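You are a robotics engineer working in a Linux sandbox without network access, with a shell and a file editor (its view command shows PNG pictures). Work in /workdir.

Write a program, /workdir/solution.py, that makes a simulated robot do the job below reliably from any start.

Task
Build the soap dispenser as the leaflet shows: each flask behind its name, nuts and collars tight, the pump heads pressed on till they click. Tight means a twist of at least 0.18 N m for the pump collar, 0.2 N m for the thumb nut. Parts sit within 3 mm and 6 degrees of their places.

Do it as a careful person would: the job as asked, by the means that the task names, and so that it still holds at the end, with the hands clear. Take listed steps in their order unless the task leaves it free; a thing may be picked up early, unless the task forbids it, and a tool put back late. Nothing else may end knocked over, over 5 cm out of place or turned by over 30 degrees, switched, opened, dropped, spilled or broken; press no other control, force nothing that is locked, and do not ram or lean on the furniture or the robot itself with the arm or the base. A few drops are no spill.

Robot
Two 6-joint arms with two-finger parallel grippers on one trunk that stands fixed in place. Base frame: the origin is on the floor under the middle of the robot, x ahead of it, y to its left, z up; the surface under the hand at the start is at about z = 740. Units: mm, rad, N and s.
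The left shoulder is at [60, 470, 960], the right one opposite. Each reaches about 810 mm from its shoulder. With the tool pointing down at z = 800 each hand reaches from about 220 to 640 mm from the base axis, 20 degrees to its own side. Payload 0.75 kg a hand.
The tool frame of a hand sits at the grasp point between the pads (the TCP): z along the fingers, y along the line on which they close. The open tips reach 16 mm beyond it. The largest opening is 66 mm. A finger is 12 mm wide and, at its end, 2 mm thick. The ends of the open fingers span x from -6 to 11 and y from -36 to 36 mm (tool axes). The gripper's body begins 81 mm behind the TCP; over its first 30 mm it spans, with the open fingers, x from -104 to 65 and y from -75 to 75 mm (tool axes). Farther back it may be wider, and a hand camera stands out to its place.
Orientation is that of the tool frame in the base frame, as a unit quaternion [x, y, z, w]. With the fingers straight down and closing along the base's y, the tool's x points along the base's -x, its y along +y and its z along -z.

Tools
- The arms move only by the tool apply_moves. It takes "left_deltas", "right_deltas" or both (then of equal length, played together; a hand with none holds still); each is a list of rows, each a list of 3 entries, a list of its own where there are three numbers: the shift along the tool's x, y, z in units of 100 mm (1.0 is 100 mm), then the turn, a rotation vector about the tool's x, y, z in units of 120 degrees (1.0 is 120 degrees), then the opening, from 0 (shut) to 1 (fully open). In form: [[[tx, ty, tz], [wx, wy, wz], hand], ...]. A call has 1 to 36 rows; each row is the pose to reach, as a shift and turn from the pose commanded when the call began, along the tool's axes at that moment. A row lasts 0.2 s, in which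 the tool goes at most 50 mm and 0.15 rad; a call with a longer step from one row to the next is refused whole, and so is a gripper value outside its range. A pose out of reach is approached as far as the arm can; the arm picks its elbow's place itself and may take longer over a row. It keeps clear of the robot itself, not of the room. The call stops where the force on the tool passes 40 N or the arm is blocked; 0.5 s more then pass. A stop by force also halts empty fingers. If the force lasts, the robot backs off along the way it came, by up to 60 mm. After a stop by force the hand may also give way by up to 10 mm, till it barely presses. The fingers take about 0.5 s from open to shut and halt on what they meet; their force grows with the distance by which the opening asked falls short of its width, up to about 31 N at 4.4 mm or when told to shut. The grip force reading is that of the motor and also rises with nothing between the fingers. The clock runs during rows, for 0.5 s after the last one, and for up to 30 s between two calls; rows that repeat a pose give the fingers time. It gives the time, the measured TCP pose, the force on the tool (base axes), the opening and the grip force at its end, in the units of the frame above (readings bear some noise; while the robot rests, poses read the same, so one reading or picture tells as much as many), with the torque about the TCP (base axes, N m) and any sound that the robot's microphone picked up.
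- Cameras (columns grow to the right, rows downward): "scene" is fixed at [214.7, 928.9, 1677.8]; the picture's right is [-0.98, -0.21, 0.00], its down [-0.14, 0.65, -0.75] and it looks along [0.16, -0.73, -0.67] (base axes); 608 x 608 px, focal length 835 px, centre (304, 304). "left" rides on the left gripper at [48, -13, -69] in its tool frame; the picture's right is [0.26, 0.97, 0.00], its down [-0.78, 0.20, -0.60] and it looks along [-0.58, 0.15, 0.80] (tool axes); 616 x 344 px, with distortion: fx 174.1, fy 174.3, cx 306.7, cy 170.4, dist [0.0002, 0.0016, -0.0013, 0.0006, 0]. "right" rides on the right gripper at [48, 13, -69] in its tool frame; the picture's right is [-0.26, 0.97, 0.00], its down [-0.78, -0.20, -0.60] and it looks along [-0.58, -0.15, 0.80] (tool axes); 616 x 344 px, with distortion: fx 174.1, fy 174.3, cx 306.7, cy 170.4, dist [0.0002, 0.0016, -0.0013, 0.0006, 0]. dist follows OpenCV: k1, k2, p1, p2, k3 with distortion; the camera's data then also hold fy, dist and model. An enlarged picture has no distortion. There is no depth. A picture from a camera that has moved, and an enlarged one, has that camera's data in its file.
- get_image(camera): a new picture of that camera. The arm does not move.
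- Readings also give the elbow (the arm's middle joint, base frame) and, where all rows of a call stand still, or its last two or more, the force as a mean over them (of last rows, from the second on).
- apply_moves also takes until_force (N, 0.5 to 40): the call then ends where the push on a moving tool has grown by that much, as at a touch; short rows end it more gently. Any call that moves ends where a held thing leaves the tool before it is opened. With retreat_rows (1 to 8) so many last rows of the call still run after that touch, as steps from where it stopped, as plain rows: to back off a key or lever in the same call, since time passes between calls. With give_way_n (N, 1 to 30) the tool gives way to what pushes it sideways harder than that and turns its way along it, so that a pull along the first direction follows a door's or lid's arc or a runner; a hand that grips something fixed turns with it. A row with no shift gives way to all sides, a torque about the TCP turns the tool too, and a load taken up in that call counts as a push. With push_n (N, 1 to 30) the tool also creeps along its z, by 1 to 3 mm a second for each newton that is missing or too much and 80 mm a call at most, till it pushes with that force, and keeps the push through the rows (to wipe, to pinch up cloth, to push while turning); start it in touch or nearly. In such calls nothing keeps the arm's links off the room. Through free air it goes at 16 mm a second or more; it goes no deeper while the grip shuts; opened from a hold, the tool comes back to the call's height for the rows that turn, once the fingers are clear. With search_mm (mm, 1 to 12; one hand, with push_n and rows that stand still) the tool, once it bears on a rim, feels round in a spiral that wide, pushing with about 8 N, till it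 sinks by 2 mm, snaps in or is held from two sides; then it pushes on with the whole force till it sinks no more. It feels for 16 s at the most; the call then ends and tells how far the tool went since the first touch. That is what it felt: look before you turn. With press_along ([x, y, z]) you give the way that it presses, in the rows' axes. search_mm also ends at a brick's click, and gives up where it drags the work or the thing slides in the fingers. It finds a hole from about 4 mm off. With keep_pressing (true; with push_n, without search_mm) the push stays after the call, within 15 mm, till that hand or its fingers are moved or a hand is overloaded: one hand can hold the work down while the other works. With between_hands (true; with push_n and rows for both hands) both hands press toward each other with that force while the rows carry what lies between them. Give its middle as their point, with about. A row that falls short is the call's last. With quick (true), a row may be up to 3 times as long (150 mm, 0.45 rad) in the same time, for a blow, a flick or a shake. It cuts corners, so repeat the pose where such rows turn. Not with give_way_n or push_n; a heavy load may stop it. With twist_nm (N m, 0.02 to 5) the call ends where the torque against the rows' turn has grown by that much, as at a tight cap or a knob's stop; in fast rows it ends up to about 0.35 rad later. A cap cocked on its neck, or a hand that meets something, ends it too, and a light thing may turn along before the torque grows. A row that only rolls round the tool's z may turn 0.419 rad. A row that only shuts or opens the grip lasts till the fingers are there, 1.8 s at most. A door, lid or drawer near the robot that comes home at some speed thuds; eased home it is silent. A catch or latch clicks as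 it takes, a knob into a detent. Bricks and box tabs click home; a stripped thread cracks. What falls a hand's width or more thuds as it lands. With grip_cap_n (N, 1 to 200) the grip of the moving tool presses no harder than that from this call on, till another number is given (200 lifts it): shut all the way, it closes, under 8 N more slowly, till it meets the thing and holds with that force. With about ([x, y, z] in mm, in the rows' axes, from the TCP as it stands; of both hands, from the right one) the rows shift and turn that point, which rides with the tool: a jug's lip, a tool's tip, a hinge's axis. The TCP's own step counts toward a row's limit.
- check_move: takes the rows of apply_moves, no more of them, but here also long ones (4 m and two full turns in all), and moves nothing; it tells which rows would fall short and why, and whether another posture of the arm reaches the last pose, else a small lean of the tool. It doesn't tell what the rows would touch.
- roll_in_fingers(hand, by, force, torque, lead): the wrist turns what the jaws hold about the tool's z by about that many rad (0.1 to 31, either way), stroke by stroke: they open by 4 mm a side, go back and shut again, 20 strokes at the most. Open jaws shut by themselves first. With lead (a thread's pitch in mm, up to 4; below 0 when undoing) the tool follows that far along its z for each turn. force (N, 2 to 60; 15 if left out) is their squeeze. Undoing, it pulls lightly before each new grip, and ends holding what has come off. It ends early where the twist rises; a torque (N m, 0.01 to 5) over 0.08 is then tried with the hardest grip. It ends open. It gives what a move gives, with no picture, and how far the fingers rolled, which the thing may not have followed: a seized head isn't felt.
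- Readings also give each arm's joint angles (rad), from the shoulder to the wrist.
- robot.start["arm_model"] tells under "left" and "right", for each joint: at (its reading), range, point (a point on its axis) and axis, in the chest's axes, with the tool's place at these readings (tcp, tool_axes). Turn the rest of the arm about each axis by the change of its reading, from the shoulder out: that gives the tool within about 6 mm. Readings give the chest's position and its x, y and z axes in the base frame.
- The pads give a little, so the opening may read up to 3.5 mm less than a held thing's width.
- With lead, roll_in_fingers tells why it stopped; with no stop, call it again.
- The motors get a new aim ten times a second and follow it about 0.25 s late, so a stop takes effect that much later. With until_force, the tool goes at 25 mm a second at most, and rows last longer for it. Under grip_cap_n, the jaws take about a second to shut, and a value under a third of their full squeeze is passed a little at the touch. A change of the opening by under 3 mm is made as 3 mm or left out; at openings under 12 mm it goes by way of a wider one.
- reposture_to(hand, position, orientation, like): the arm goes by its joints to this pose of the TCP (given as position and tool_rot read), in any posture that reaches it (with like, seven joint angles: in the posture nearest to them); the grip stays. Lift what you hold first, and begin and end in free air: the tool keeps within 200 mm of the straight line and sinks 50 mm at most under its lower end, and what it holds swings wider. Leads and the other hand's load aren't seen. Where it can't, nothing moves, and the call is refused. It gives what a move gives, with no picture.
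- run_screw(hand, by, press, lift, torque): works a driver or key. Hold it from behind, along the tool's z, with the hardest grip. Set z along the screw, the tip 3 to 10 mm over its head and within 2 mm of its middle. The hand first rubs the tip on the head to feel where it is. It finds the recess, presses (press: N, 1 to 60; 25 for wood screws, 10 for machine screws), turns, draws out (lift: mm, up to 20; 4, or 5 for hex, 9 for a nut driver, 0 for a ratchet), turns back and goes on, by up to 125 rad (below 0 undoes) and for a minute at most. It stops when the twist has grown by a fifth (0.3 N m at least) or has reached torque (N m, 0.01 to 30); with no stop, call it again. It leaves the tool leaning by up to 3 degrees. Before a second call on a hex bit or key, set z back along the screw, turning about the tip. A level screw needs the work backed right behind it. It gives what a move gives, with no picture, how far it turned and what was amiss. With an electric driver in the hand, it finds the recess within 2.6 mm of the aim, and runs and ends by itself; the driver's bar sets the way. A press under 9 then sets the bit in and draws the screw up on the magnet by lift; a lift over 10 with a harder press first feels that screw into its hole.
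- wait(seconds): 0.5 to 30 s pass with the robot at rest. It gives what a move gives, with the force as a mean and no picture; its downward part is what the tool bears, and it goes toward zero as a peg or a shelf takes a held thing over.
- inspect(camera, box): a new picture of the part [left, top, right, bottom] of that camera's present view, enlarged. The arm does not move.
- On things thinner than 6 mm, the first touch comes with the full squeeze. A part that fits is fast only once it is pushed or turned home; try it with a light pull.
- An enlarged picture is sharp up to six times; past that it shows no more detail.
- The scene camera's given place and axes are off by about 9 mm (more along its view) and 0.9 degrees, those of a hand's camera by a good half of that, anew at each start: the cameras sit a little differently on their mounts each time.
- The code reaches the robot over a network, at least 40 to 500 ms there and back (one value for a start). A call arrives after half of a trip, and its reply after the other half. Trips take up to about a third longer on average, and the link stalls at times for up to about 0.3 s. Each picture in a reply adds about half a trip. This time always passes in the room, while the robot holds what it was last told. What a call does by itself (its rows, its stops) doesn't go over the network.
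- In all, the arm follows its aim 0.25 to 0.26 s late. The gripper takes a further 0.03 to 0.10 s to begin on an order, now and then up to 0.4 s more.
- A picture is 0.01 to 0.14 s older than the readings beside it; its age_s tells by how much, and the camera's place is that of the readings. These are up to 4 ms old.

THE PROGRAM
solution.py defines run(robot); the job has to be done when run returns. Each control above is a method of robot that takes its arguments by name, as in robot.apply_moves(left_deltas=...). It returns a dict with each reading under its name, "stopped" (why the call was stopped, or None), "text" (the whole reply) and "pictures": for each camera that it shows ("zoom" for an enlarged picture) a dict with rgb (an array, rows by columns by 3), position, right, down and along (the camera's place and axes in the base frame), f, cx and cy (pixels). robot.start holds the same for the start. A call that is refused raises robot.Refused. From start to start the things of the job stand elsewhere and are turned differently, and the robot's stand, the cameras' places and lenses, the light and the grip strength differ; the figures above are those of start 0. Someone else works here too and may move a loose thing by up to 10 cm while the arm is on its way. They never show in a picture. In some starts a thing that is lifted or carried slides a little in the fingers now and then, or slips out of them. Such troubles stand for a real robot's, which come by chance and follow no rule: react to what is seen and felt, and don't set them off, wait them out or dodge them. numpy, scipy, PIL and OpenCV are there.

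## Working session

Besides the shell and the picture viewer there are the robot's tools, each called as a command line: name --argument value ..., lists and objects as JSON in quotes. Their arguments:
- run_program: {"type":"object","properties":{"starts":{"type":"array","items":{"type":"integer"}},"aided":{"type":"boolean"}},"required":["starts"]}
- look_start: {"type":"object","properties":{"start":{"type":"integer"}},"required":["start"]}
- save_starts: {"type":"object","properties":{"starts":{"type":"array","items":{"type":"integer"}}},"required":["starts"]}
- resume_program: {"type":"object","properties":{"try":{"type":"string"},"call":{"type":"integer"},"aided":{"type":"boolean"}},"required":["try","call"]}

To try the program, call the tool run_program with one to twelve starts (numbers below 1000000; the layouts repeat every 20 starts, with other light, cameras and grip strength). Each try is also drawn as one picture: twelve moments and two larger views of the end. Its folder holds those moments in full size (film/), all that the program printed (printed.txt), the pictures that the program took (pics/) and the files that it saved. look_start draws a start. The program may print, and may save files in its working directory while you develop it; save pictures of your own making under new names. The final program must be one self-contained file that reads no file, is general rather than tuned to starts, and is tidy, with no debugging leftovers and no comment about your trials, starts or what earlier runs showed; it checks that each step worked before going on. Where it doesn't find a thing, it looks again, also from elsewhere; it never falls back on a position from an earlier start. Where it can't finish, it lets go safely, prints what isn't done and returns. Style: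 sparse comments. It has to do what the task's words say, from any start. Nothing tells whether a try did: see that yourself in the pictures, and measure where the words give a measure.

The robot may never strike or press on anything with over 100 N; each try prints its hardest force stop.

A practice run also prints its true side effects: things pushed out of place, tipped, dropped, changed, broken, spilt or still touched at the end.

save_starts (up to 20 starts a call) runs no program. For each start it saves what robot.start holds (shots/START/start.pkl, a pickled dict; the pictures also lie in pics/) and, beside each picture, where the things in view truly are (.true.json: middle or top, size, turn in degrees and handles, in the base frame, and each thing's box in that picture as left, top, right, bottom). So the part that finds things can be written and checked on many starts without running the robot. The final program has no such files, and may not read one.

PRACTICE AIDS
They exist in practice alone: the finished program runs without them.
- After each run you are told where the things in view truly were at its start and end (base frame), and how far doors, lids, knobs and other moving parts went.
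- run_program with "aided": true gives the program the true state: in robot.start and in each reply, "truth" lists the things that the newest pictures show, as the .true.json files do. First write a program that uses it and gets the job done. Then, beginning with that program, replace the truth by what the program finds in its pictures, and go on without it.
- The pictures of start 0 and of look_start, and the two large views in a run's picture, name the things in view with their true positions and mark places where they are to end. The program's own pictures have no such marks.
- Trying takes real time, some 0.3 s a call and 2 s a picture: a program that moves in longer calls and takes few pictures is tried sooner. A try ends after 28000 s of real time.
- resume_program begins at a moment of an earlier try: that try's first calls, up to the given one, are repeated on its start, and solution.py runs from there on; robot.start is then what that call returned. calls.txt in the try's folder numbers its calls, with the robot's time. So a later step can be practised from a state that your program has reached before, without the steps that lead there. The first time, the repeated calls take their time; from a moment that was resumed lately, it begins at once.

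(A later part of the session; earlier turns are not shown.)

```bash
cd /workdir && wc -l src/*.py && cat src/50_scene.py
```

```text
  220 src/10_geom.py
  186 src/20_parts.py
  149 src/30_vision.py
  288 src/40_arm.py
  317 src/50_scene.py
  210 src/60_plan.py
  393 src/70_work.py
  151 src/80_job.py
   14 src/90_run.py
 1928 total


# Seeing the board

FINE = (2.5, 1.5, 1.0, 0.6, 0.4)
COARSE = (6, 5, 4, 3, 2) + FINE
SCATTER = np.random.default_rng(0).normal(size=(600, 6))

# Ranges of lightness, red over green and green over blue, as logarithms relative to the board.
TONES = {'shampoo flask': ((-1.6, -0.7, 0.25), (0.4, -0.15, 1.3)),
         'body wash flask': ((-1.6, 0.33, 0.35), (0.4, 0.9, 1.5)),
         'lotion flask': ((-0.45, 0.02, -0.03), (1.2, 0.2, 0.18)),
         'nut': ((-1.0, 0.0, 0.14), (1.5, 0.45, 1.3)),
         'tray': ((-2.0, -0.03, -0.12), (-0.2, 0.2, 0.1)),
         'head': ((-2.0, -0.06, -0.12), (-0.12, 0.2, 0.1)),
         'yoke': ((-0.4, -0.02, -0.12), (1.5, 0.2, 0.1)),
         'collar': ((-1.0, -0.08, -0.15), (1.5, 0.18, 0.14)),
         'insert': ((-0.6, -0.05, -0.08), (1.5, 0.22, 0.2))}
PERIODS = {'tray': np.pi, 'yoke': np.pi, 'flask': np.pi / 2, 'head': 2 * np.pi}

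# How a toppled part lies: its turn about x, then about its own axis, in degrees.
TOPPLED = {'flask': [(90, 0)], 'insert': [(85, 0)], 'collar': [(90, 0), (180, 0)],
           'head': [(76, 18), (-76, -18), (90, 0), (180, 0)]}


class Fixture:
    """The stand, or something fixed to the board."""

    def __init__(self, shape):
        self.shape, self.T, self.placed, self.landmark = shape, np.eye(4), shape is BASE, True


class Thing:
    """A part of the kit. T is None while it is held or not found; a landmark sits at a known place."""

    def __init__(self, kind, name=None, T=None):
        self.kind, self.name, self.T = kind, name or kind, T
        self.placed, self.landmark, self.origin, self.lost_at = False, T is not None, T, None
        self.shape, self.period = SHAPES[kind], PERIODS.get(kind)
        self.skin = self.shape.skin(3.0)
        self.middle, self.top = self.skin[:, 2].mean() * UP, self.skin[:, 2].max() * UP
        self.radius = norm(self.skin[:, :2], axis=1).max()
        self.core = np.random.default_rng(0).choice(self.middle + 0.7 * (self.skin - self.middle), 40, replace=False)
        self.lies = [np.eye(4)]
        for angles in TOPPLED.get(kind, ()):
            T = pose(R=Rotation.from_euler('XZ', rad(angles)).as_matrix()) @ pose(-self.middle)
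            self.lies.append(raised(T, -apply(T, self.skin)[:, 2].min()))

    def forget(self):
        self.T, self.landmark = None, False

    def settle(self, T, height):
        """Stands the thing upright under where its top was seen."""
        self.T = upright(*apply(T, self.top)[:2], height, yaw_of(T))

    def likeness(self, tones, view, candidates, scale=1.0):
        """The share of the thing that has its colour, at each pose in the camera's frame."""
        low, high = TONES[self.name]
        like = np.all((tones > low) & (tones < high), axis=2)
        uv = view.project(apply(candidates, self.middle + scale * (self.core - self.middle)))
        ok = view.inside(uv, 0)
        u, v = np.moveaxis(np.where(ok[..., None], uv + 0.5, 0).astype(int), 2, 0)
        return (like[v, u] & ok).mean(1)


class Relief:
    """The height of what stands at each place."""
    CELL, CORNER, SIZE = 1.5, np.array([-420.0, -540.0]), (440, 720)

    def __init__(self, skins):
        points = np.vstack(skins)
        tops = np.zeros(self.SIZE, np.float32)
        np.maximum.at(tops, self.cells(points), points[:, 2])
        self.tops = {0: cv2.morphologyEx(tops, cv2.MORPH_CLOSE, np.ones((5, 5), np.uint8))}

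    def cells(self, points):
        index = np.round((points[..., :2] - self.CORNER) / self.CELL).astype(int)
        return tuple(index[..., k].clip(0, self.SIZE[k] - 1) for k in (0, 1))

    def height(self, points, margin):
        """The highest top within margin of each point."""
        if margin not in self.tops:
            size = 2 * round(margin / self.CELL) + 1
            self.tops[margin] = cv2.dilate(self.tops[0], cv2.getStructuringElement(cv2.MORPH_ELLIPSE, (size, size)))
        return self.tops[margin][self.cells(points)]


def best_fit(views, shape, T, others, frame, spread, enough=0.82):
    """Fits from T and from the likeliest poses round it, until one fit finds enough edges."""
    spread = spread if np.ndim(spread) == 2 else np.diag(np.square(spread))
    best = fit(views, shape, T, others, frame, spread, FINE)
    if best.share < enough:
        candidates = frame @ twist(SCATTER @ np.linalg.cholesky(spread).T) @ inv(frame) @ T
        score = sum(rate(view, shape, T, others, candidates, 1.3 if view.f < 260 else 2.5) for view in views)
        for C in candidates[np.argsort(-score)[:3]]:
            best = max(best, fit(views, shape, C, others, frame, spread, FINE[1:], T), key=lambda seen: seen.share)
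    return best


def fit_lengthwise(views, shape, T, others, frame, spread, enough):
    """Fits a long thing, whose sides also fit where it lies well off along them."""
    best = best_fit(views, shape, T, others, frame, spread, enough)
    slid = [fit(views, shape, C, others, C, [0.01, 1, 0.01, 1e-4, 1e-4, 1e-4], FINE[2:])
            for C in best.T @ upright(0, span(45, 2), 0)]
    tried = [(inv(T) @ best.T)[1, 3]]
    for option in sorted(slid, key=lambda seen: -seen.merit):
        y = (inv(T) @ option.T)[1, 3]
        if len(tried) < 4 and np.abs(y - tried).min() > 2.5:
            tried.append(y)
            other = best_fit(views, shape, T @ pose((0, y, 0)), others, frame, spread, enough)
            if other.merit > 1.1 * best.merit and other.share > best.share + 0.025:
                best = other
    return best


def search(views, shape, T, others, offsets, tries, reaches):
    """Fits from the likeliest of many poses far round T."""
    candidates = T @ twist(offsets)
    score, fits = rate(views[0], shape, T, others, candidates, 2.5), []
    for _ in range(tries):
        C = candidates[score.argmax()]
        fits.append(fit(views, shape, C, others, np.eye(4), [25, 25, 25, 0.07, 0.07, 0.07], reaches))
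        score[norm(candidates[:, :3, 3] - C[:3, 3], axis=1) < 2.5 * reaches[0]] = -1
    return max(fits, key=lambda seen: seen.share)


def calibrate_mount(arm, view):
    """Finds where the camera sits on the hand from the fingers in its picture."""
    shape, T = fingers(arm.width), inv(arm.mount)
    rough = search([view], shape, T, [], grid(*[span(24, 2)] * 3, [0], [0], [0]), 6, COARSE[3:]).T
    return fit([view], shape, rough, [], np.eye(4), [5, 5, 5, 0.02, 0.02, 0.02], FINE, pose(rough[:3, 3], T[:3, :3]))


class Scene:
    def __init__(self):
        self.stand, self.rack, self.board = Fixture(BASE), Fixture(RACK), Fixture(BOARD)
        self.things = [Thing('tray'), *[Thing('flask', name) for name in FLASKS], Thing('yoke', T=YOKE_REST),
                       *[Thing('insert', T=T) for T in RACK_PLACES],
                       *[Thing(kind) for kind in 2 * ['nut'] + 3 * ['head'] + 3 * ['collar']]]

    def standing(self, but=()):
        return [thing for thing in self.things if thing.T is not None and thing not in but]

    def loose(self, name):
        return [thing for thing in self.things if thing.name == name and not thing.placed]

    def holders(self, thing):
        """The free places that are made to hold such a thing."""
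        places = [self.board.T @ T for T in {'yoke': [YOKE_REST], 'insert': RACK_PLACES}.get(thing.kind, ())]
        if thing.kind == 'insert':
            places += [upright(0, y, INSERT_SEAT) for y in POCKETS]
        taken = [other.T for other in self.standing() if other.kind == thing.kind]
        return [T for T in places if all(norm((T - U)[:3, 3]) > 15 for U in taken)]

    def relief(self, but=()):
        fixed = [BASE_SKIN, apply(self.board.T, BOARD_SKIN)]
        return Relief(fixed + [apply(thing.T, thing.skin) for thing in self.standing(but)])

    def landmarks(self):
        return [self.stand, self.rack, self.board] + [thing for thing in self.things if thing.landmark]

    def blockers(self, arm, sought):
        """What may hide the sought things from the arm's camera."""
        to_camera, hand = inv(arm.camera), inv(arm.mount)
        others = [(fingers(arm.width), hand, 1.0)]
        if arm.held and arm.held not in sought:
            others.append((arm.held.shape, hand @ arm.load, 1.0))
        return others + [(other.shape, to_camera @ other.T, -0.25 if other.landmark else 0.5)
                         for other in [self.stand, self.rack] + self.standing() if other not in sought]

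    @staticmethod
    def noise(arm, seen):
        """The covariance of a sighting, in the hand's frame."""
        R, p = arm.mount[:3, :3], arm.mount[:3, 3]
        to_hand = np.block([[R, np.cross(p, R.T).T], [np.zeros((3, 3)), R]])
        return to_hand @ (4 * seen.cov + np.diag([0.15] * 3 + [0.001] * 3) ** 2) @ to_hand.T

    def take_in(self, arm, seen, on_stand=True):
        """Refines the calibration; where that shifts the board, what lies on it goes along."""
        calibration = arm.calibration
        calibration.update(arm.q, inv(arm.mount @ seen.T), self.noise(arm, seen), on_stand)
        motion = calibration.board(calibration.state) @ inv(self.board.T)
        for thing in [self.board, self.rack] + [thing for thing in self.standing() if not on_plate(thing.T)]:
            thing.T = motion @ thing.T

    def locate(self, arm, views):
        """Searches the pictures for the board with the stand, wherever it is."""
        marks = self.landmarks()
        offsets = grid(span(140, 7), span(160, 7), [0], [0], [0], span(rad(16), rad(4)))
        group = Group([(mark.shape, mark.T) for mark in marks])
        return search(views, group, inv(arm.camera), self.blockers(arm, marks), offsets, 6, COARSE)

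    def sight(self, arm, views, marks):
        """Fits landmarks near where they are expected and, if that works, refines the calibration."""
        group, on_stand = Group([(mark.shape, mark.T) for mark in marks]), self.stand in marks
        T, others = inv(arm.camera), self.blockers(arm, marks)
        spread = 2 * arm.calibration.spread(arm.q, on_stand) + np.diag([0.7, 0.7, 0.7, 0.002, 0.002, 0.002]) ** 2
        seen = best_fit(views, group, T, others, inv(arm.mount), spread)
        seen = fit(views, group, seen.T, others, np.eye(4), [4, 4, 4, 0.015, 0.015, 0.015], FINE[-2:], T)
        if on_stand and arm.calibration.loose and seen.share < 0.72 and seen.count > 40:
            offsets = grid(span(30, 3), span(30, 3), [0], [0], [0], span(rad(8), rad(2)))
            afar = search(views, group, T, others, offsets, 2, COARSE[3:])
            level = lean_of(arm.camera @ afar.T) < 0.025 and abs(apply(arm.camera @ afar.T, PIVOT)[2] - PIVOT[2]) < 4
            if level and afar.share > max(seen.share + 0.08, 0.65) and afar.count > 120:
                arm.calibration.loosen(10)
                self.take_in(arm, afar)
                return True
        miss = untwist(arm.mount @ seen.T @ arm.hand)
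        if miss @ inv(spread + self.noise(arm, seen)) @ miss < 16:
            good = seen.count > 80 and seen.share > 0.62 or seen.count > 35 and seen.share > 0.8
        else:
            good = seen.count > 150 and seen.share > 0.82
        if good:
            self.take_in(arm, seen, on_stand)
        return good

    def sight_each(self, arm, views):
        """Sights the board and then the stand; tells whether the stand was found."""
        arm.calibration.loosen(0.3)
        self.sight(arm, views, [mark for mark in self.landmarks() if not mark.placed])
        return self.sight(arm, views, [mark for mark in self.landmarks() if mark.placed])

    def match(self, arm, views, thing, T, frame, spread):
        """Fits a thing near T. All poses, the fit's too, are in the stand's frame."""
        to_camera, others = inv(arm.camera), self.blockers(arm, [thing])
        method = fit_lengthwise if thing.radius > 50 and (thing is arm.held or not on_plate(T)) else best_fit
        seen = method(views, thing.shape, to_camera @ T, others, to_camera @ frame, spread, 0.88)
        seen.T = arm.camera @ seen.T
        return seen

    def match_resting(self, arm, views, thing, T, shift=3.0, height=1.2, lean=0.004):
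        if lean_of(T) > 0.15:
            return self.match(arm, views, thing, T, pose(apply(T, thing.middle)), [shift, shift, 2, 0.06, 0.06, 0.06])
        turn = 0.15 if thing.kind == 'head' else 0.7 * shift / thing.radius if thing.period else 0.001
        return self.match(arm, views, thing, T, pose(T[:3, 3]), [shift, shift, height, lean, lean, turn])

    def match_fallen(self, arm, thing, T):
        """Fits a thing that lies only roughly like T."""
        size = min(norm(thing.skin - thing.middle, axis=1).max(), 60)
        view, to_camera = arm.picture(apply(T, thing.skin), 8 + 0.3 * size), inv(arm.camera)
        others, spread = self.blockers(arm, [thing]), np.array(2 * [2 + 0.12 * size] + [5, 0.2, 0.2, 0.2])
        for scale, blur in ((1, 7), (0.6, 5), (0.35, 3.5), (0.2, 2.5)):
            poses = about(apply(T, thing.middle), twist(scale * spread * SCATTER)) @ T
            T = poses[rate(view, thing.shape, to_camera @ T, others, to_camera @ poses, blur).argmax()]
        frame, spread = pose(apply(T, thing.middle)), [3, 3, 3, 0.08, 0.08, 0.08]
        fits = [self.match(arm, [view], thing, T, frame, spread)]
        if thing.kind == 'flask' and 0.55 < fits[0].share < 0.9:
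            # The upper face also fits where the flask is rolled about it.
            T = fits[0].T
            rolls = about(apply(T, thing.middle) + 22 * UP, twist(np.outer(span(0.6, 0.15), np.r_[0, 0, 0, T[:3, 2]])))
            fits += [self.match(arm, [view], thing, roll @ T, frame, spread) for roll in rolls]
        return max(fits, key=lambda seen: seen.merit)

    def bears(self, thing, T):
        """Whether the thing would rest in a holder or on something at T, neither afloat nor sunk in."""
        if any(norm(apply(T - holder, thing.middle)) < 10 for holder in self.holders(thing)):
            return True
        points = apply(T, thing.skin)
        gaps = points[:, 2] - np.maximum(floor_at(*points[:, :2].T), self.relief([thing]).height(points, 0))
        return gaps.min() < 7 and np.mean(gaps < -7) < 0.15

    def visible(self, arm, view, points):
        X = apply(inv(arm.camera), points)
        shown = view.inside(view.project(X)) & (X[:, 2] > 30)
        shown[shown] = ~fingers(arm.width).hides(arm.mount[:3, 3], apply(arm.mount, X[shown]), 1.0)
        return shown

    def tones(self, arm, view):
        board = apply(self.board.T, grid(np.arange(-235, 70, 10), span(330, 10), [BOARD_TOP]))
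        uv = view.project(apply(inv(arm.camera), board[self.visible(arm, view, board)])).astype(int)
        level = np.log(view.tone - 37)
        level -= np.median(level[uv[:, 1], uv[:, 0]] if len(uv) > 20 else level.reshape(-1, 3), axis=0)
        return np.dstack([level.mean(2), level[..., 0] - level[..., 1], level[..., 1] - level[..., 2]])

    def floor(self, thing):
        """Points on the board and the table at which the thing could stand."""
        step = 3.0 if thing.radius < 20 else 4.0
        spots = grid(np.arange(-280, 120, step), span(420, step))
        spots = apply(self.board.T, np.c_[spots, floor_at(*spots.T)])
        return spots[(self.relief([thing]).height(spots, 6) < BOARD_TOP) | under_rack(spots, 12)]

    def ground(self, thing, middle, reach):
        """Points round the middle onto which the thing may have fallen."""
        spots = middle[:2] + grid(span(reach, 3.5), span(reach, 3.5))
        flat = self.relief([other for other in self.things if other.kind not in ('tray', 'yoke')]).height(spots, 0)
        spots = np.c_[spots, np.maximum(floor_at(*spots.T), flat * (flat < 785))]
        return spots[self.relief([thing]).height(spots, 0) <= spots[:, 2]]

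    def candidates(self, arm, view, thing, spots, lie=np.eye(4), bulk=0.0):
        """The likeliest poses of the thing in this lie: in a holder or on one of the spots.

        bulk is the weight given to its colour filling the whole outline.
        """
        to_camera, tones = inv(arm.camera), self.tones(arm, view)
        holders = [] if lean_of(lie) else self.holders(thing)
        distinct = [T for T in holders if self.visible(arm, view, apply(T, thing.core)).mean() > 0.5]
        if thing.kind == 'insert' and not lean_of(lie):
            return distinct
        radius = norm(apply(lie, thing.skin)[:, :2], axis=1).max()
        period = 2 * np.pi if abs(lie[2, 2]) < 0.5 else thing.period
        spots, found = spots[self.visible(arm, view, spots + apply(lie, thing.middle))], []
        for yaw in np.arange(0, period, 7 / radius) if period else [0.0]:
            poses = upright(*spots.T, yaw) @ lie
            like = thing.likeness(tones, view, to_camera @ poses)
            poses, like = poses[like > 0.45], like[like > 0.45]
            cells = np.unique(np.round(poses[:, :2, 3] / 90), axis=0, return_inverse=True)[1].ravel()
            for cell in np.unique(cells):
                here = np.flatnonzero(cells == cell)
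                C = to_camera @ poses[here]
                score = rate(view, thing.shape, C[len(C) // 2], [], C, 1.3, 90) + 0.1 * like[here]
                if bulk:
                    score += bulk * thing.likeness(tones, view, C, 1.35)
                found += [(score[k], poses[here[k]]) for k in np.argsort(-score)[:12]]
        for _, T in sorted(found, key=lambda entry: -entry[0]):
            if len(distinct) < 4 and all(np.abs(apply(T, thing.core) - apply(U, thing.core)).max() > 9 for U in distinct):
                distinct.append(T)
        return distinct
```

```bash
cd /workdir && cat src/60_plan.py
```

```text
# Planning

class Grasps:
    """How a kind of part is handled.

    grips lists where the fingertips close on it, with the azimuth; poses are the hand's, by tilt and grip.
    Heights count from its seat: it is free at clear, meets a rim at entry and may be let go below slack.
    play is how far to the side of the seat it may come to rest.
    """
    TIPS = np.array([2.0, 0.0, 16.0])

    def __init__(self, grips, width, spare, clear, entry, slack, play=4.5,
                 tilts=(10, 20, 30, 37, 44), best_tilt=35, last_resort=()):
        self.width, self.opening, self.least = width, width + 2 * spare, max(width - 4.5, 0.8)
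        self.clear, self.entry, self.slack, self.play = clear, entry, slack, play
        self.poses = np.array([[aim(point, rad(azimuth), rad(tilt), self.TIPS) for point, azimuth in grips]
                               for tilt in tilts + last_resort])
        self.bias = np.array([[((tilt - best_tilt) / 25) ** 2] for tilt in tilts] + [[6]] * len(last_resort))


def all_round(z):
    return [((0, 0, z), azimuth) for azimuth in range(0, 360, 10)]


DETOUR_COST = 2.5
STEEP = (10, 20, 30, 37, 44, 52, 60)
GRASPS = {
    'tray': Grasps([((x, -42 * m, 7), 90 * m) for x in (-19.8, 19.8) for m in (-1, 1)],
                   width=2.5, spare=8, clear=20, entry=4.3, slack=2.6, play=2.6, best_tilt=20),
    'flask': Grasps(all_round(99), width=24, spare=8, clear=52, entry=35.3, slack=5, play=2.6, tilts=STEEP, best_tilt=30),
    'yoke': Grasps([((0, 0, -0.5), 90), ((0, 0, -0.5), -90)],
                   width=41.4, spare=7, clear=40, entry=24, slack=6, play=2.6, tilts=(30, 37, 44), best_tilt=40),
    'nut': Grasps(all_round(6), width=26.3, spare=6, clear=24, entry=7.1, slack=3),
    'insert': Grasps(all_round(107.5), width=13.9, spare=8, clear=115, entry=36, slack=5, tilts=STEEP),
    'collar': Grasps(all_round(6), width=33.4, spare=5, clear=32, entry=11, slack=2.8, last_resort=(53,)),
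    'head': Grasps([grip for grip in all_round(12) if abs(grip[1] % 180 - 90) > 50],
                   width=24.9, spare=6, clear=28, entry=10.4, slack=2.8)}


def any_tilt(kind, points, width, azimuths=(-90, 90)):
    usual = GRASPS[kind]
    return Grasps([(point, azimuth) for point in points for azimuth in azimuths], width, 6,
                  usual.clear, usual.entry, usual.slack, usual.play, tuple(np.arange(7.5, 360, 15)))


# Grasps for parts that have toppled or lie awkwardly.
RESCUE = {'tray': [any_tilt('tray', grid((-19.8, 19.8), (-42, 0, 42), [7]), 2.5)],
          'flask': [any_tilt('flask', [(0, 0, 101)], 24), any_tilt('flask', grid([0], (0, 10), (25, 45, 65)), 43.6)],
          'yoke': [any_tilt('yoke', grid([0], span(60, 20), [-0.5]), 41.4)],
          'nut': [any_tilt('nut', [(0, 0, 6)], 26.3, range(0, 360, 45))],
          'insert': [any_tilt('insert', [(0, 0, 108.5)], 13.9)],
          'collar': [any_tilt('collar', [(0, 0, 8)], 33.4, range(0, 360, 45))],
          'head': [any_tilt('head', [(-10.5, 0, 17.3)], 45.8)]}


def reach_cost(arm, H):
    q = arm.calibration.joints(H)
    waist, shoulder, elbow, forearm, wrist, _ = np.moveaxis(q, -1, 0)
    across_trunk = (waist + 0.5 * shoulder - 1.66) / 0.08
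    cost = sum(np.maximum(x, 0) ** 2 for x in (across_trunk, (1.0 - elbow) / 0.4, abs(forearm) / 1.3, (0.6 - wrist) / 0.3))
    return np.where(np.all((q > LOW_LIMITS) & (q < HIGH_LIMITS), axis=-1), cost, np.inf)


def room_cost(relief, H, opening):
    """A cost for how near the hand comes to things at each pose and on its way up."""
    skin, out = hand_skin(opening), way_out(H)
    points = apply(H, skin)
    points += under_rack(points, 16)[..., None] * (out[:, None] + 14 * UP)
    points[..., 2] -= 0.8 + 0.04 * (16 - skin[:, 2])
    sideways = out.any(1) & (H[:, 1, 1] < np.cos(rad(35)))
    tips = skin[:, 2] > -5
    sunk = np.where(tips, floor_at(points[..., 0], points[..., 1]), BOARD_TOP) - points[..., 2]
    cost = np.where(np.any(sunk > 6 * tips, axis=1) | sideways, np.inf, 6.0 * np.any(sunk > 0, axis=1))
    for margin, penalty in ((1.5, np.inf), (3, 3.0), (6, 1.5), (9, 0.8), (15, 0.4)):
        cost[np.any(points[..., 2] < relief.height(points, margin), axis=1)] += penalty
    return cost


def pose_cost(arm, relief, H, opening, clear):
    flat = H.reshape(-1, 4, 4)
    cost = np.maximum(reach_cost(arm, flat), reach_cost(arm, raised(flat, clear)))
    free = np.isfinite(cost)
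    if free.any():
        cost[free] += room_cost(relief, flat[free], opening)
    return cost.reshape(H.shape[:-2])


class Move:
    """One arm takes a thing with the hand at grasp, in the thing's frame, and sets it down at target.

    That is its final place if the move is direct.
    """

    def __init__(self, cost, thing, arm=None, grasp=None, target=None, direct=True, grasps=None):
        self.cost, self.thing, self.arm, self.grasp, self.target, self.direct = cost, thing, arm, grasp, target, direct
        self.grasps = grasps or GRASPS[thing.kind]


def cheapest(moves):
    return min(moves, key=lambda move: move.cost)


def plan_move(arm, relief, thing, source, target):
    grasps = GRASPS[thing.kind]
    taking = pose_cost(arm, relief, source @ grasps.poses, grasps.opening, grasps.clear) + grasps.bias
    if not np.isfinite(taking).any():
        return Move(np.inf, thing)
    if thing.period is None:
        setting = pose_cost(arm, relief, target @ grasps.poses, grasps.opening, grasps.clear)
        tilt = np.argmin(taking.min(1) + setting.min(1))
        take, put = taking[tilt].argmin(), setting[tilt].argmin()
        return Move(taking[tilt, take] + setting[tilt, put], thing, arm, grasps.poses[tilt, take],
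                    target @ upright(0, 0, 0, rad(10) * (put - take)))
    moves = []
    for yaw in np.arange(0, 6.28, thing.period):
        turned = target @ upright(0, 0, 0, yaw)
        cost = taking + pose_cost(arm, relief, turned @ grasps.poses, grasps.opening, grasps.clear)
        moves.append(Move(cost.min(), thing, arm, grasps.poses[np.unravel_index(cost.argmin(), cost.shape)], turned))
    return cheapest(moves)


def resting_places(scene, relief, thing, period, lie=np.eye(4)):
    """Where the thing can be set down for a while, to change hands or grips, turned by less than period."""
    turns = [upright(0, 0, 0, yaw) @ lie for yaw in np.arange(0, period or 0.1, np.pi / 4)]
    if thing.kind in ('insert', 'yoke') and not lean_of(lie):
        return [T @ turn for T in scene.holders(thing) if not under_rack(T[:3, 3], 5) for turn in turns]
    places = [upright(x, y, BOARD_TOP) @ turn for x, y in grid((-190, -140), (-130, -40, 40, 130)) for turn in turns]
    return [T for T in places if relief.height(apply(T, thing.skin), 15).max() < BOARD_TOP]


def plan_way(scene, arms, thing, target):
    """The first move on the cheapest way to the target with the usual grasps."""
    if lean_of(thing.T) > 0.6:
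        return Move(np.inf, thing)
    relief = scene.relief([thing])

    def best(source, end):
        return cheapest(plan_move(arm, relief, thing, source, end) for arm in arms)

    move = best(thing.T, target)
    if move.cost > DETOUR_COST + 0.5:
        places = [T for T in resting_places(scene, relief, thing, thing.period) if norm((T - target)[:3, 3]) > 10]
        for rest, T in sorted(((best(T, target).cost + DETOUR_COST, T) for T in places), key=lambda entry: entry[0]):
            if rest >= move.cost:
                break
            first = best(thing.T, T)
            first.cost, first.direct = first.cost + rest, False
            move = cheapest([move, first])
    return move


def plan_rescue(scene, arms, thing):
    """The first move on the cheapest way to get the thing upright to a free place."""
    relief = scene.relief([thing])
    rests = np.array([thing.T] + [T for lie in thing.lies for T in resting_places(scene, relief, thing, 2 * np.pi, lie)])
    options = [(arm, grasps, grasp) for arm in arms for grasps in RESCUE[thing.kind] for grasp in np.vstack(grasps.poses)]
    costs = []
    for arm, grasps, grasp in options:
        H = rests @ grasp
        slant = 3 * (1 + H[:, 2, 2]) + (H[:, 2, 1] * grasps.width / 10) ** 2
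        lever = norm(apply(grasp, Grasps.TIPS) - thing.middle) / 40
        costs.append(pose_cost(arm, relief, H, grasps.opening, grasps.clear) + slant + lever)
    costs, remaining = np.array(costs), np.r_[np.inf, np.where(rests[1:, 2, 2] > 0.99, 0, np.inf)]
    for _ in range(3):
        onward = (costs + remaining).min(1) + DETOUR_COST
        remaining = np.minimum(remaining, (costs.T + onward).min(1))
    best = (costs[:, 0] + onward).argmin()
    arm, grasps, grasp = options[best]
    return Move(remaining[0], thing, arm, grasp, rests[(costs[best] + remaining).argmin()], False, grasps)


def plan_clearing(scene, arms, thing):
    """A move that takes the nearest loose neighbour away from a thing that is hemmed in."""
    def gap(T):
        return norm((apply(thing.T, thing.core) - T[:3, 3])[:, :2], axis=1).min()

    for other in sorted(scene.standing([thing]), key=lambda other: gap(other.T)):
        if not other.placed and not other.landmark and lean_of(other.T) < 0.1 and gap(other.T) < 45 + other.top[2] / 2:
            relief = scene.relief([other])
            moves = [plan_move(arm, relief, other, other.T, T) for arm in arms
                     for T in resting_places(scene, relief, other, other.period) if gap(T) > 110]
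            if any(np.isfinite(move.cost) for move in moves):
                move = cheapest(moves)
                move.direct = False
                return move
    return Move(np.inf, thing)


def plan(scene, arms, things, target):
    """The best move toward having one of the things at the target, if there is any."""
    for planner in (lambda *known: plan_way(*known, target), plan_rescue, plan_clearing):
        move = cheapest(planner(scene, arms, thing) for thing in things)
        if np.isfinite(move.cost):
            return move
    return None


def plan_strokes(scene, arms, thing, seat):
    """The grasp from which a clockwise stroke goes best, with the angle of that stroke."""
    relief, grasps, options = scene.relief([thing]), GRASPS[thing.kind], []
    for arm in arms:
        cost = pose_cost(arm, relief, seat @ grasps.poses, grasps.opening, 10) + 0.5 * grasps.bias
        worst = cost
        for steps in range(1, 13):
            worst = np.maximum(worst, np.roll(cost, steps, axis=1))
            grasp = grasps.poses[np.unravel_index(worst.argmin(), worst.shape)]
            options.append((Move(worst.min() + 25 / steps, thing, arm, grasp, seat), rad(10) * steps))
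    return min(options, key=lambda option: option[0].cost)
```

```bash
cd /workdir && cat src/70_work.py
```

```text
# Handling parts

LEFT_KINDS, RIGHT_KINDS = ('tray', 'flask'), ('nut', 'head', 'collar')
SNUG, TIGHT, BARELY_TIGHT = 0.15, 0.28, 0.22


class Worker:
    """The two arms and what they know of the board."""

    def __init__(self, robot):
        self.scene = Scene()
        self.arms = self.left, self.right = Arm(robot, 'left'), Arm(robot, 'right')
        self.active, self.stand_seen = None, False

    def use(self, arm):
        """Clears the other arm out of the way."""
        if self.active is not arm:
            other = self.right if arm is self.left else self.left
            self.park(other)
            arm.calibration.adopt(other.calibration)
            self.active = arm

    def park(self, arm):
        q = arm.chain.inverse(aim((330, -480 * arm.chain.sign, 1050), 0, 0))
        if np.abs(arm.q - q).max() > 0.1:
            self.travel(arm, arm.calibration.hand(q))

    def travel(self, arm, H):
        """Goes up, over everything and down to the hand pose H."""
        relief, start = self.scene.relief(), arm.hand
        skin = hand_skin(max(arm.width, arm.opening))[::3]
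        if arm.held:
            skin = np.vstack([skin, apply(arm.load, arm.held.skin)])
        tall = any(thing.kind == 'flask' and not thing.placed and thing is not arm.held for thing in self.scene.things)
        floor = NECK_TOP if tall else 780
        for level in range(780, 1200, 15):
            ends = [raised(T, max(0, level - apply(T, skin)[:, 2].min())) for T in (start, H)]
            over = np.linspace(arm.joints(ends[0]), arm.joints(ends[1]), 25)
            points = apply(np.array([arm.calibration.hand(q) for q in over]), skin)
            if np.all(points[..., 2] > np.maximum(relief.height(points, 24), floor) + 22):
                break
        arm.move(arm.line(start, ends[0]) + [over[-1]] + arm.line(ends[1], H), 32)

    def look(self, arm, points):
        """Pictures of the whole view and of the points, after which the calibration is fresh."""
        views = [arm.picture(), arm.picture(points)]
        self.stand_seen = self.scene.sight_each(arm, views)
        return views

    def view_from(self, arm, spot, azimuth, tilt, distance):
        """Turns the camera on a spot; azimuth counts from straight ahead toward the other arm."""
        self.use(arm)
        arm.opening = FULL_WIDTH
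        anchor = arm.mount[:3, 3] * (1, 0, 1) + distance * np.array([-0.24, 0, 0.97])
        self.travel(arm, aim(spot, arm.chain.sign * rad(azimuth), rad(tilt), anchor))

    def calibrate(self, arm):
        """Finds the stand, the camera's place on the hand and the joints' offsets."""
        scene, side = self.scene, -arm.chain.sign
        for spot in ((-40, 0, 770), (-80, 60 * side, 770), (0, -30 * side, 790)):
            self.view_from(arm, spot, 25, 20, 370)
            views = [arm.picture(), arm.picture(grid((-160, 80), (-200, 200), [770]))]
            mount = calibrate_mount(arm, views[0])
            if mount.share > 0.75:
                arm.mount = inv(mount.T)
                seen = scene.locate(arm, views)
                if seen.share > 0.66 and seen.count > 500:
                    scene.take_in(arm, seen)
                    break
        else:
            return False
        for spot, azimuth, tilt, distance in (((-20, 0, 790), 45, 35, 260), ((-20, 60 * side, 790), 5, 35, 260),
                                              ((-130, 0, 760), 20, 8, 310)):
            self.view_from(arm, spot, azimuth, tilt, distance)
            views = [arm.picture(), arm.picture(np.array(spot) + grid((-90, 90), (-120, 120), [0]))]
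            scene.sight(arm, views, scene.landmarks())
        return True

    def overlook(self, arm, spot, azimuth, tilt, distance):
        self.view_from(arm, spot, azimuth, tilt, distance)
        return self.look(arm, np.array(spot) + grid((-110, 110), (-130, 130), [0]))

    def survey(self, arm, spot, azimuth, tilt, wanted):
        """Checks the loose things in view, and searches for the missing ones of the wanted kinds."""
        scene = self.scene
        views = self.overlook(arm, spot, azimuth, tilt, 310)
        for thing in scene.standing():
            near = norm((thing.T - arm.camera)[:3, 3]) < 420
            if near and not thing.placed and scene.visible(arm, views[0], apply(thing.T, thing.core)).all():
                seen = scene.match_resting(arm, views, thing, thing.T, 2.0)
                if seen.share < 0.7 and seen.count > 0:
                    seen = self.examine(arm, thing, thing.T)
                    if seen.share < 0.55 and seen.count > 0:
                        thing.forget()
        missed = set()
        for thing in scene.things:
            if thing.T is None and thing.kind in wanted and thing.name not in missed:
                for T in scene.candidates(arm, views[0], thing, scene.floor(thing)):
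                    seen = self.examine(arm, thing, T)
                    if seen.share > 0.7 and seen.count > 60:
                        thing.T = upright(*seen.T[:2, 3], T[2, 3], yaw_of(seen.T))
                        break
                else:
                    missed.add(thing.name)

    def examine(self, arm, thing, T):
        return self.scene.match_resting(arm, [arm.picture(apply(T, thing.skin))], thing, T)

    def viewpoints(self, kind, hint):
        """The places to look from for a part of this kind, the most promising first."""
        near = [(arm, (-130, -240 * arm.chain.sign, 760), 10, 8) for arm in self.arms]
        far = [(arm, (-20, -245 * arm.chain.sign, 790), 10, 18) for arm in self.arms]
        middle = [(arm, (-150, -30 * arm.chain.sign, 760), 25, 10) for arm in self.arms]
        aslant = [(arm, (-60, -280 * arm.chain.sign, 770), 50, 10) for arm in self.arms]
        places = (far + near if kind in ('flask', 'insert') else near + far) + middle + aslant
        if hint is None:
            return sorted(places, key=lambda place: (place[0] is self.left) != (kind in LEFT_KINDS))
        return sorted(places, key=lambda place: norm(place[1][:2] - hint))

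    def comb(self, arm, thing, spot, azimuth, tilt, distance, reach):
        """Where a fallen thing seems to lie within reach of the spot, the likeliest pose first."""
        scene = self.scene
        view, spots = self.overlook(arm, spot, azimuth, tilt, distance)[0], scene.ground(thing, spot, reach)
        fits = [scene.match_fallen(arm, thing, T) for lie in thing.lies for T in scene.candidates(arm, view, thing, spots, lie, 0.3)]
        fits.sort(key=lambda seen: -seen.merit)
        return [seen for seen in fits if seen.share > 0.64 and seen.count > 60 and scene.bears(thing, seen.T)]

    def recover(self, thing):
        """Searches for a thing that may lie anyhow; what looks like it is checked from nearer by."""
        hint, thing.lost_at = thing.lost_at, None
        for arm, spot, azimuth, tilt in self.viewpoints(thing.kind, hint):
            for rough in self.comb(arm, thing, spot, azimuth, tilt, 310, 200)[:2]:
                distance = 160 + norm(thing.skin - thing.middle, axis=1).max()
                fits = self.comb(arm, thing, apply(rough.T, thing.middle), 55 - azimuth, 20, distance, 22)
                if fits and fits[0].share > 0.77 and fits[0].count > 170:
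                    thing.T = fits[0].T
                    if lean_of(thing.T) * thing.radius < 3:
                        thing.settle(thing.T, thing.T[2, 3])
                    return True
        return False

    def find(self, name):
        """Looks from one place after another until loose things of this name have been seen."""
        wanted = self.scene.loose(name)
        for thing in wanted:
            if thing.lost_at is not None and self.recover(thing):
                return [thing]
        kind, known = wanted[0].kind, [thing.T[:2, 3] for thing in wanted if thing.T is not None]
        for arm, spot, azimuth, tilt in self.viewpoints(kind, np.mean(known, axis=0) if known else None):
            self.survey(arm, spot, azimuth, tilt, (LEFT_KINDS if arm is self.left else RIGHT_KINDS) + (kind,))
            found = [thing for thing in wanted if thing.T is not None]
            if found:
                return found
        if self.recover(wanted[0]):
            return wanted[:1]
        raise Trouble(f'no {name} was found')

    def reach_for(self, move):
        """Brings the open fingers round the thing."""
        arm, thing = move.arm, move.thing
        self.use(arm)
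        arm.grasps, arm.opening = move.grasps, move.grasps.opening
        over = min(apply(thing.T, thing.skin)[:, 2].max() - apply(thing.T @ move.grasp, Grasps.TIPS)[2] + 6, 25)
        aside = pose(way_out(thing.T @ move.grasp))
        self.travel(arm, aside @ raised(thing.T @ move.grasp, over + 32))
        for close in (False, True):
            views = self.look(arm, apply(thing.T, thing.skin))
            seen = self.scene.match_resting(arm, views, thing, thing.T, 2.0 if close else 3.0)
            if seen.share < 0.62 or seen.count < 40:
                thing.forget()
                raise Trouble(f'the {thing.name} is not where it was')
            thing.T = seen.T if lean_of(thing.T) > 0.03 else upright(*seen.T[:3, 3], yaw_of(seen.T))
            if not close:
                above = raised(thing.T @ move.grasp, over)
                arm.move(arm.line(arm.hand, aside @ above, above), 10)
        arm.lower(Grasps.TIPS, apply(thing.T @ move.grasp, Grasps.TIPS), 1.4)

    @staticmethod
    def clasp(arm, thing):
        grasps = arm.grasps
        arm.calibration.loosen(0.6)
        arm.grip(0)
        if not grasps.least < arm.width < grasps.width + 1.5:
            arm.grip(grasps.opening)
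            raise Trouble(f'the fingers missed the {thing.name}')

    def take(self, move):
        arm, thing = move.arm, move.thing
        self.reach_for(move)
        miss = inv(arm.hand) @ thing.T @ move.grasp
        self.clasp(arm, thing)
        centred = pose(apply(miss, Grasps.TIPS) * (1, 0, 1), rot_y(rotvec(miss[:3, :3])[1])) @ pose(-Grasps.TIPS)
        arm.held, arm.load, arm.clicked = thing, centred @ inv(move.grasp), False
        if not on_plate(thing.T):
            thing.origin = inv(self.scene.board.T) @ pose(way_out(arm.hand)) @ thing.T
        thing.forget()
        arm.lift(arm.grasps.clear)

    def check_load(self, arm):
        """Sees how the thing sits in the fingers, where it may have slid; tells whether it was found there."""
        thing = arm.held
        views = self.look(arm, apply(arm.hand @ arm.load, thing.skin))
        side = np.array([0.3, 0.004]) if thing.kind == 'tray' else np.array([1, 0.02])
        axis, fits = arm.load[:3, 2] * (thing.kind in ('head', 'flask')), []
        roll = np.r_[np.cross(arm.load[:3, 3] - Grasps.TIPS, axis), axis]
        for shift, turn in ((2, 0.05), (6, 0.2)):
            spread = np.diag([shift, side[0], shift, side[1], turn, side[1]]) ** 2 + turn ** 2 * np.outer(roll, roll)
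            fits.append(self.scene.match(arm, views, thing, arm.hand @ arm.load, arm.hand @ pose(Grasps.TIPS), spread))
            if fits[0].share > 0.72:
                break
        seen = max(fits, key=lambda seen: seen.share)
        if seen.share > 0.56:
            arm.load = inv(arm.hand) @ seen.T
        return seen.share > 0.56

    def hover(self, arm, target):
        """Lines the held thing up over the target; tells whether it was seen in the fingers.

        Where it hides the stand, the hand looks from aside first.
        """
        def over(back, up):
            return pose((-back, 0, arm.grasps.clear + up)) @ target @ inv(arm.load)

        self.travel(arm, over(55 * (arm.held.kind == 'yoke' and on_plate(target)), 14))
        self.check_load(arm)
        if on_plate(target) and not self.stand_seen:
            arm.move(arm.line(arm.hand, over(70, 25)), 15)
            self.check_load(arm)
        arm.move(arm.line(arm.hand, over(0, 10), over(0, 0)), 8)
        seen = self.check_load(arm)
        if arm.held.period:
            arm.turn_to(target @ inv(arm.load), Grasps.TIPS, 1.5)
        return seen

    def centre_on(self, arm, hosts, target):
        """The target, moved onto the tops of the parts that take the held thing, as they stand now."""
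        views = [arm.picture(apply(hosts[0].T, hosts[0].top) + grid((-12, 12), (-12, 12), (-35, 0)))]
        for host in hosts:
            seen = self.scene.match_resting(arm, views, host, host.T, 1.2, 0.5)
            if seen.share > 0.7 and seen.count > 30:
                host.settle(seen.T, host.T[2, 3])
        x, y = np.average([host.T[:2, 3] for host in hosts], axis=0, weights=(2, 1)[:len(hosts)])
        return upright(x, y, target[2, 3], yaw_of(target))

    @staticmethod
    def wiggle(arm, point, size):
        """Slides a blocked thing round in a spiral, outward and back; tells whether it has dropped."""
        start, out = apply(arm.hand, point), arm.outward()
        turn = np.linspace(0, 8 * np.pi, 33)[1:, None]
        swell = np.sin(turn / 8)
        offsets = swell * (size * np.cos(turn) * np.cross(UP, out) + (0.8 + 0.3 * size) * np.sin(turn) * out)
        yaws = swell * rad(0.27 * size) * np.sin(0.6 * turn)
        arm.nudge(*about(start, upright(*offsets.T, *yaws.T)))
        return apply(arm.hand, point)[2] < start[2] - 1.8

    def feel_in(self, arm, target, entry):
        """Lowers the held thing by feel; tells whether it went home."""
        kind, slack = arm.held.kind, arm.grasps.slack
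        lead = apply(inv(arm.load), Grasps.TIPS) * (1, 1, 0) if kind == 'tray' else 70 * UP * (kind == 'insert')
        point, goal = apply(arm.load, lead), apply(target, lead)
        # The tray goes in with its gripped corner well inside the rails and is then drawn against them.
        corner = np.sign(goal - target[:3, 3]) * (1, 1, 0) * (kind == 'tray' and entry > 0)
        aimed = goal - 1.2 * corner
        arm.calibration.loosen(1.5)
        height, sizes = arm.lower(point, aimed, -3, entry), [4, 6.5, 9.5]
        while sizes and entry and slack < height < entry + 6:
            before = height
            if self.wiggle(arm, point, sizes[0]):
                height = arm.lower(point, aimed, -3, entry)
            else:
                arm.shift(0.65 * (aimed - apply(arm.hand, point)) * (1, 1, 0))
            if height > before - 2.5:
                del sizes[0]
        if height < slack and corner.any():
            for _ in range(5):
                arm.shift(0.55 * (goal + 3 * corner - apply(arm.hand, point)) * (1, 1, 0) - 0.5 * UP)
        return height < slack

    def let_go(self, arm, thing):
        arm.relax()
        arm.grip(arm.grasps.opening)
        if arm.held:
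            arm.held, thing.T = None, arm.hand @ arm.load
        arm.lift(35)

    def set_down(self, move, hosts=()):
        """Tries the target and places close round it until the held thing goes home; a head has to click."""
        arm, kind, fitted = move.arm, move.thing.kind, on_plate(move.target)
        entry = arm.grasps.entry if fitted or kind == 'insert' else 0
        for x, y in (0, 0), (0, 0), (1.4, 0), (-1.4, 0), (0, 1.4), (0, -1.4):
            if not self.hover(arm, move.target) and move.direct:
                return False
            if hosts and move.direct:
                move.target = self.centre_on(arm, hosts, move.target)
            if self.feel_in(arm, pose((x, y, 0)) @ move.target, entry):
                if kind != 'head' or not fitted or self.press(arm):
                    return True
        return False

    def put_back(self, arm):
        """Sets the held thing down where it came from or, if that is out of reach, at another free place."""
        thing, scene = arm.held, self.scene
        places = np.array([scene.board.T @ thing.origin] + resting_places(scene, scene.relief(), thing, thing.period))
        place = places[np.isfinite(reach_cost(arm, places @ inv(arm.load))).argmax()]
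        self.set_down(Move(0, thing, arm, inv(arm.load), place, direct=False))
        self.let_go(arm, thing)
        self.sits(arm, thing, place)

    def sits(self, arm, thing, seat):
        """Looks where the thing has come to rest, if need be from a second place; tells whether that is the seat."""
        left, play, tray = thing.T, arm.grasps.play, thing.kind == 'tray'
        for afar in (True,) if tray else (False, True):
            if afar:
                self.view_from(arm, apply(seat, thing.middle), 25, 25, 170 + thing.radius)
            views = self.look(arm, np.vstack([apply(T, thing.skin) for T in (seat, left)]))
            if tray:
                seen = self.scene.match(arm, views, thing, seat, seat, [1.5, 1.5, 1.5, 0.015, 0.04, 0.012])
            else:
                seen = self.scene.match_resting(arm, views, thing, seat, 1.5, 1.0)
            if seen.share < 0.85:
                other = self.scene.match_resting(arm, views, thing, left, 3.0, 3.0, 0.06)
                if other.share > seen.share + 0.08 and other.count > seen.count and other.T[2, 3] > seat[2, 3] - 3:
                    seen = other
            thing.T = seen.T if seen.share > 0.55 and seen.count > 30 else None
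            off = inv(seat) @ seen.T
            rise = apply(off, thing.skin * (1, 1, 0))[:, 2].max()
            if thing.T is not None and np.abs(off[:2, 3]).max() < play and rise < 2.7 and lean_of(seen.T) < 0.06:
                thing.settle(seen.T, seat[2, 3])
                return True
        return False

    def back_off(self):
        """After a mishap: finds out whether the hand still holds anything, and lifts it."""
        arm = self.active
        if arm.held:
            arm.grip(0)
            if arm.width < arm.grasps.least:
                arm.held.lost_at, arm.held = arm.hand[:2, 3], None
        if not arm.held:
            arm.grip(min(max(arm.width + 10, arm.opening), FULL_WIDTH))
        arm.lift(35)

    def screw(self, thing, seat, turns):
        """Turns a nut or collar down, stroke by stroke, until it withstands the tightening twist."""
        move, stroke = plan_strokes(self.scene, self.arms, thing, seat)
        arm, grasps = move.arm, move.grasps
        if not np.isfinite(move.cost):
            raise Trouble(f'no hand can turn the {thing.name}')
        thing.T = pose(thing.T[:3, 3])
        self.reach_for(move)
        home, dip, turned, snug, slips = thing.T[:2, 3], 3.0, 0.0, False, 0
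        while turned < 2 * np.pi * turns:
            self.clasp(arm, thing)
            H, axis, tight = arm.hand, thing.T[:3, 3], max(TIGHT - 0.03 * slips, BARELY_TIGHT)
            angle, pace, limit = (min(stroke, 0.8), 0.05, tight) if snug else (stroke, 0.14, SNUG)
            # Each stroke bears down a little and draws the stand back to where it was.
            path = arm.arc(H, axis, -angle, np.r_[(home - axis[:2]).clip(-4, 4), -dip])
            stopped = not arm.play(arm.rows(path, turn=pace), twist_nm=limit)
            if stopped and snug:
                break
            angle = wrap(azimuth_of(thing.T @ move.grasp) - azimuth_of(arm.hand))
            dip = np.clip(dip + 0.7 * (arm.hand - H)[2, 3], 3, 7)
            if stopped:
                arm.relax()
            else:
                slips = slips + 1 if snug else 0
            turned, snug = turned + max(angle, 0.3), stopped
            arm.grip(grasps.opening)
            turned_grasp = about(axis, upright(0, 0, 0, -angle)) @ thing.T @ move.grasp
            arm.move(arm.arc(turned_grasp, axis, angle), turn=0.14, trust=0.6)
            seen = self.scene.match_resting(arm, [arm.picture(apply(thing.T, thing.skin))], thing, thing.T, 1.0, 2.0)
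            if seen.share > 0.6:
                thing.T = pose(seen.T[:3, 3])
            arm.lower(Grasps.TIPS, apply(thing.T @ move.grasp, Grasps.TIPS), 2.0)
        self.let_go(arm, thing)
        return turned < 2 * np.pi * turns

    @staticmethod
    def press(arm):
        """Presses the held head straight down, harder and harder until it clicks."""
        rest, push = arm.q + arm.lead(arm.q, np.zeros(6)), arm.strain(arm.load[:3, 3], -UP)
        try:
            for force in (8, 14, 19, 23, 27, 31, 35):
                if arm.clicked:
                    break
                arm.play([rest + (force - 2) * push, rest + force * push])
            arm.play([rest + part * force * push for part in (0.7, 0.4, 0.1)])
        except Trouble:
            if not arm.clicked:
                raise
        return arm.clicked
```

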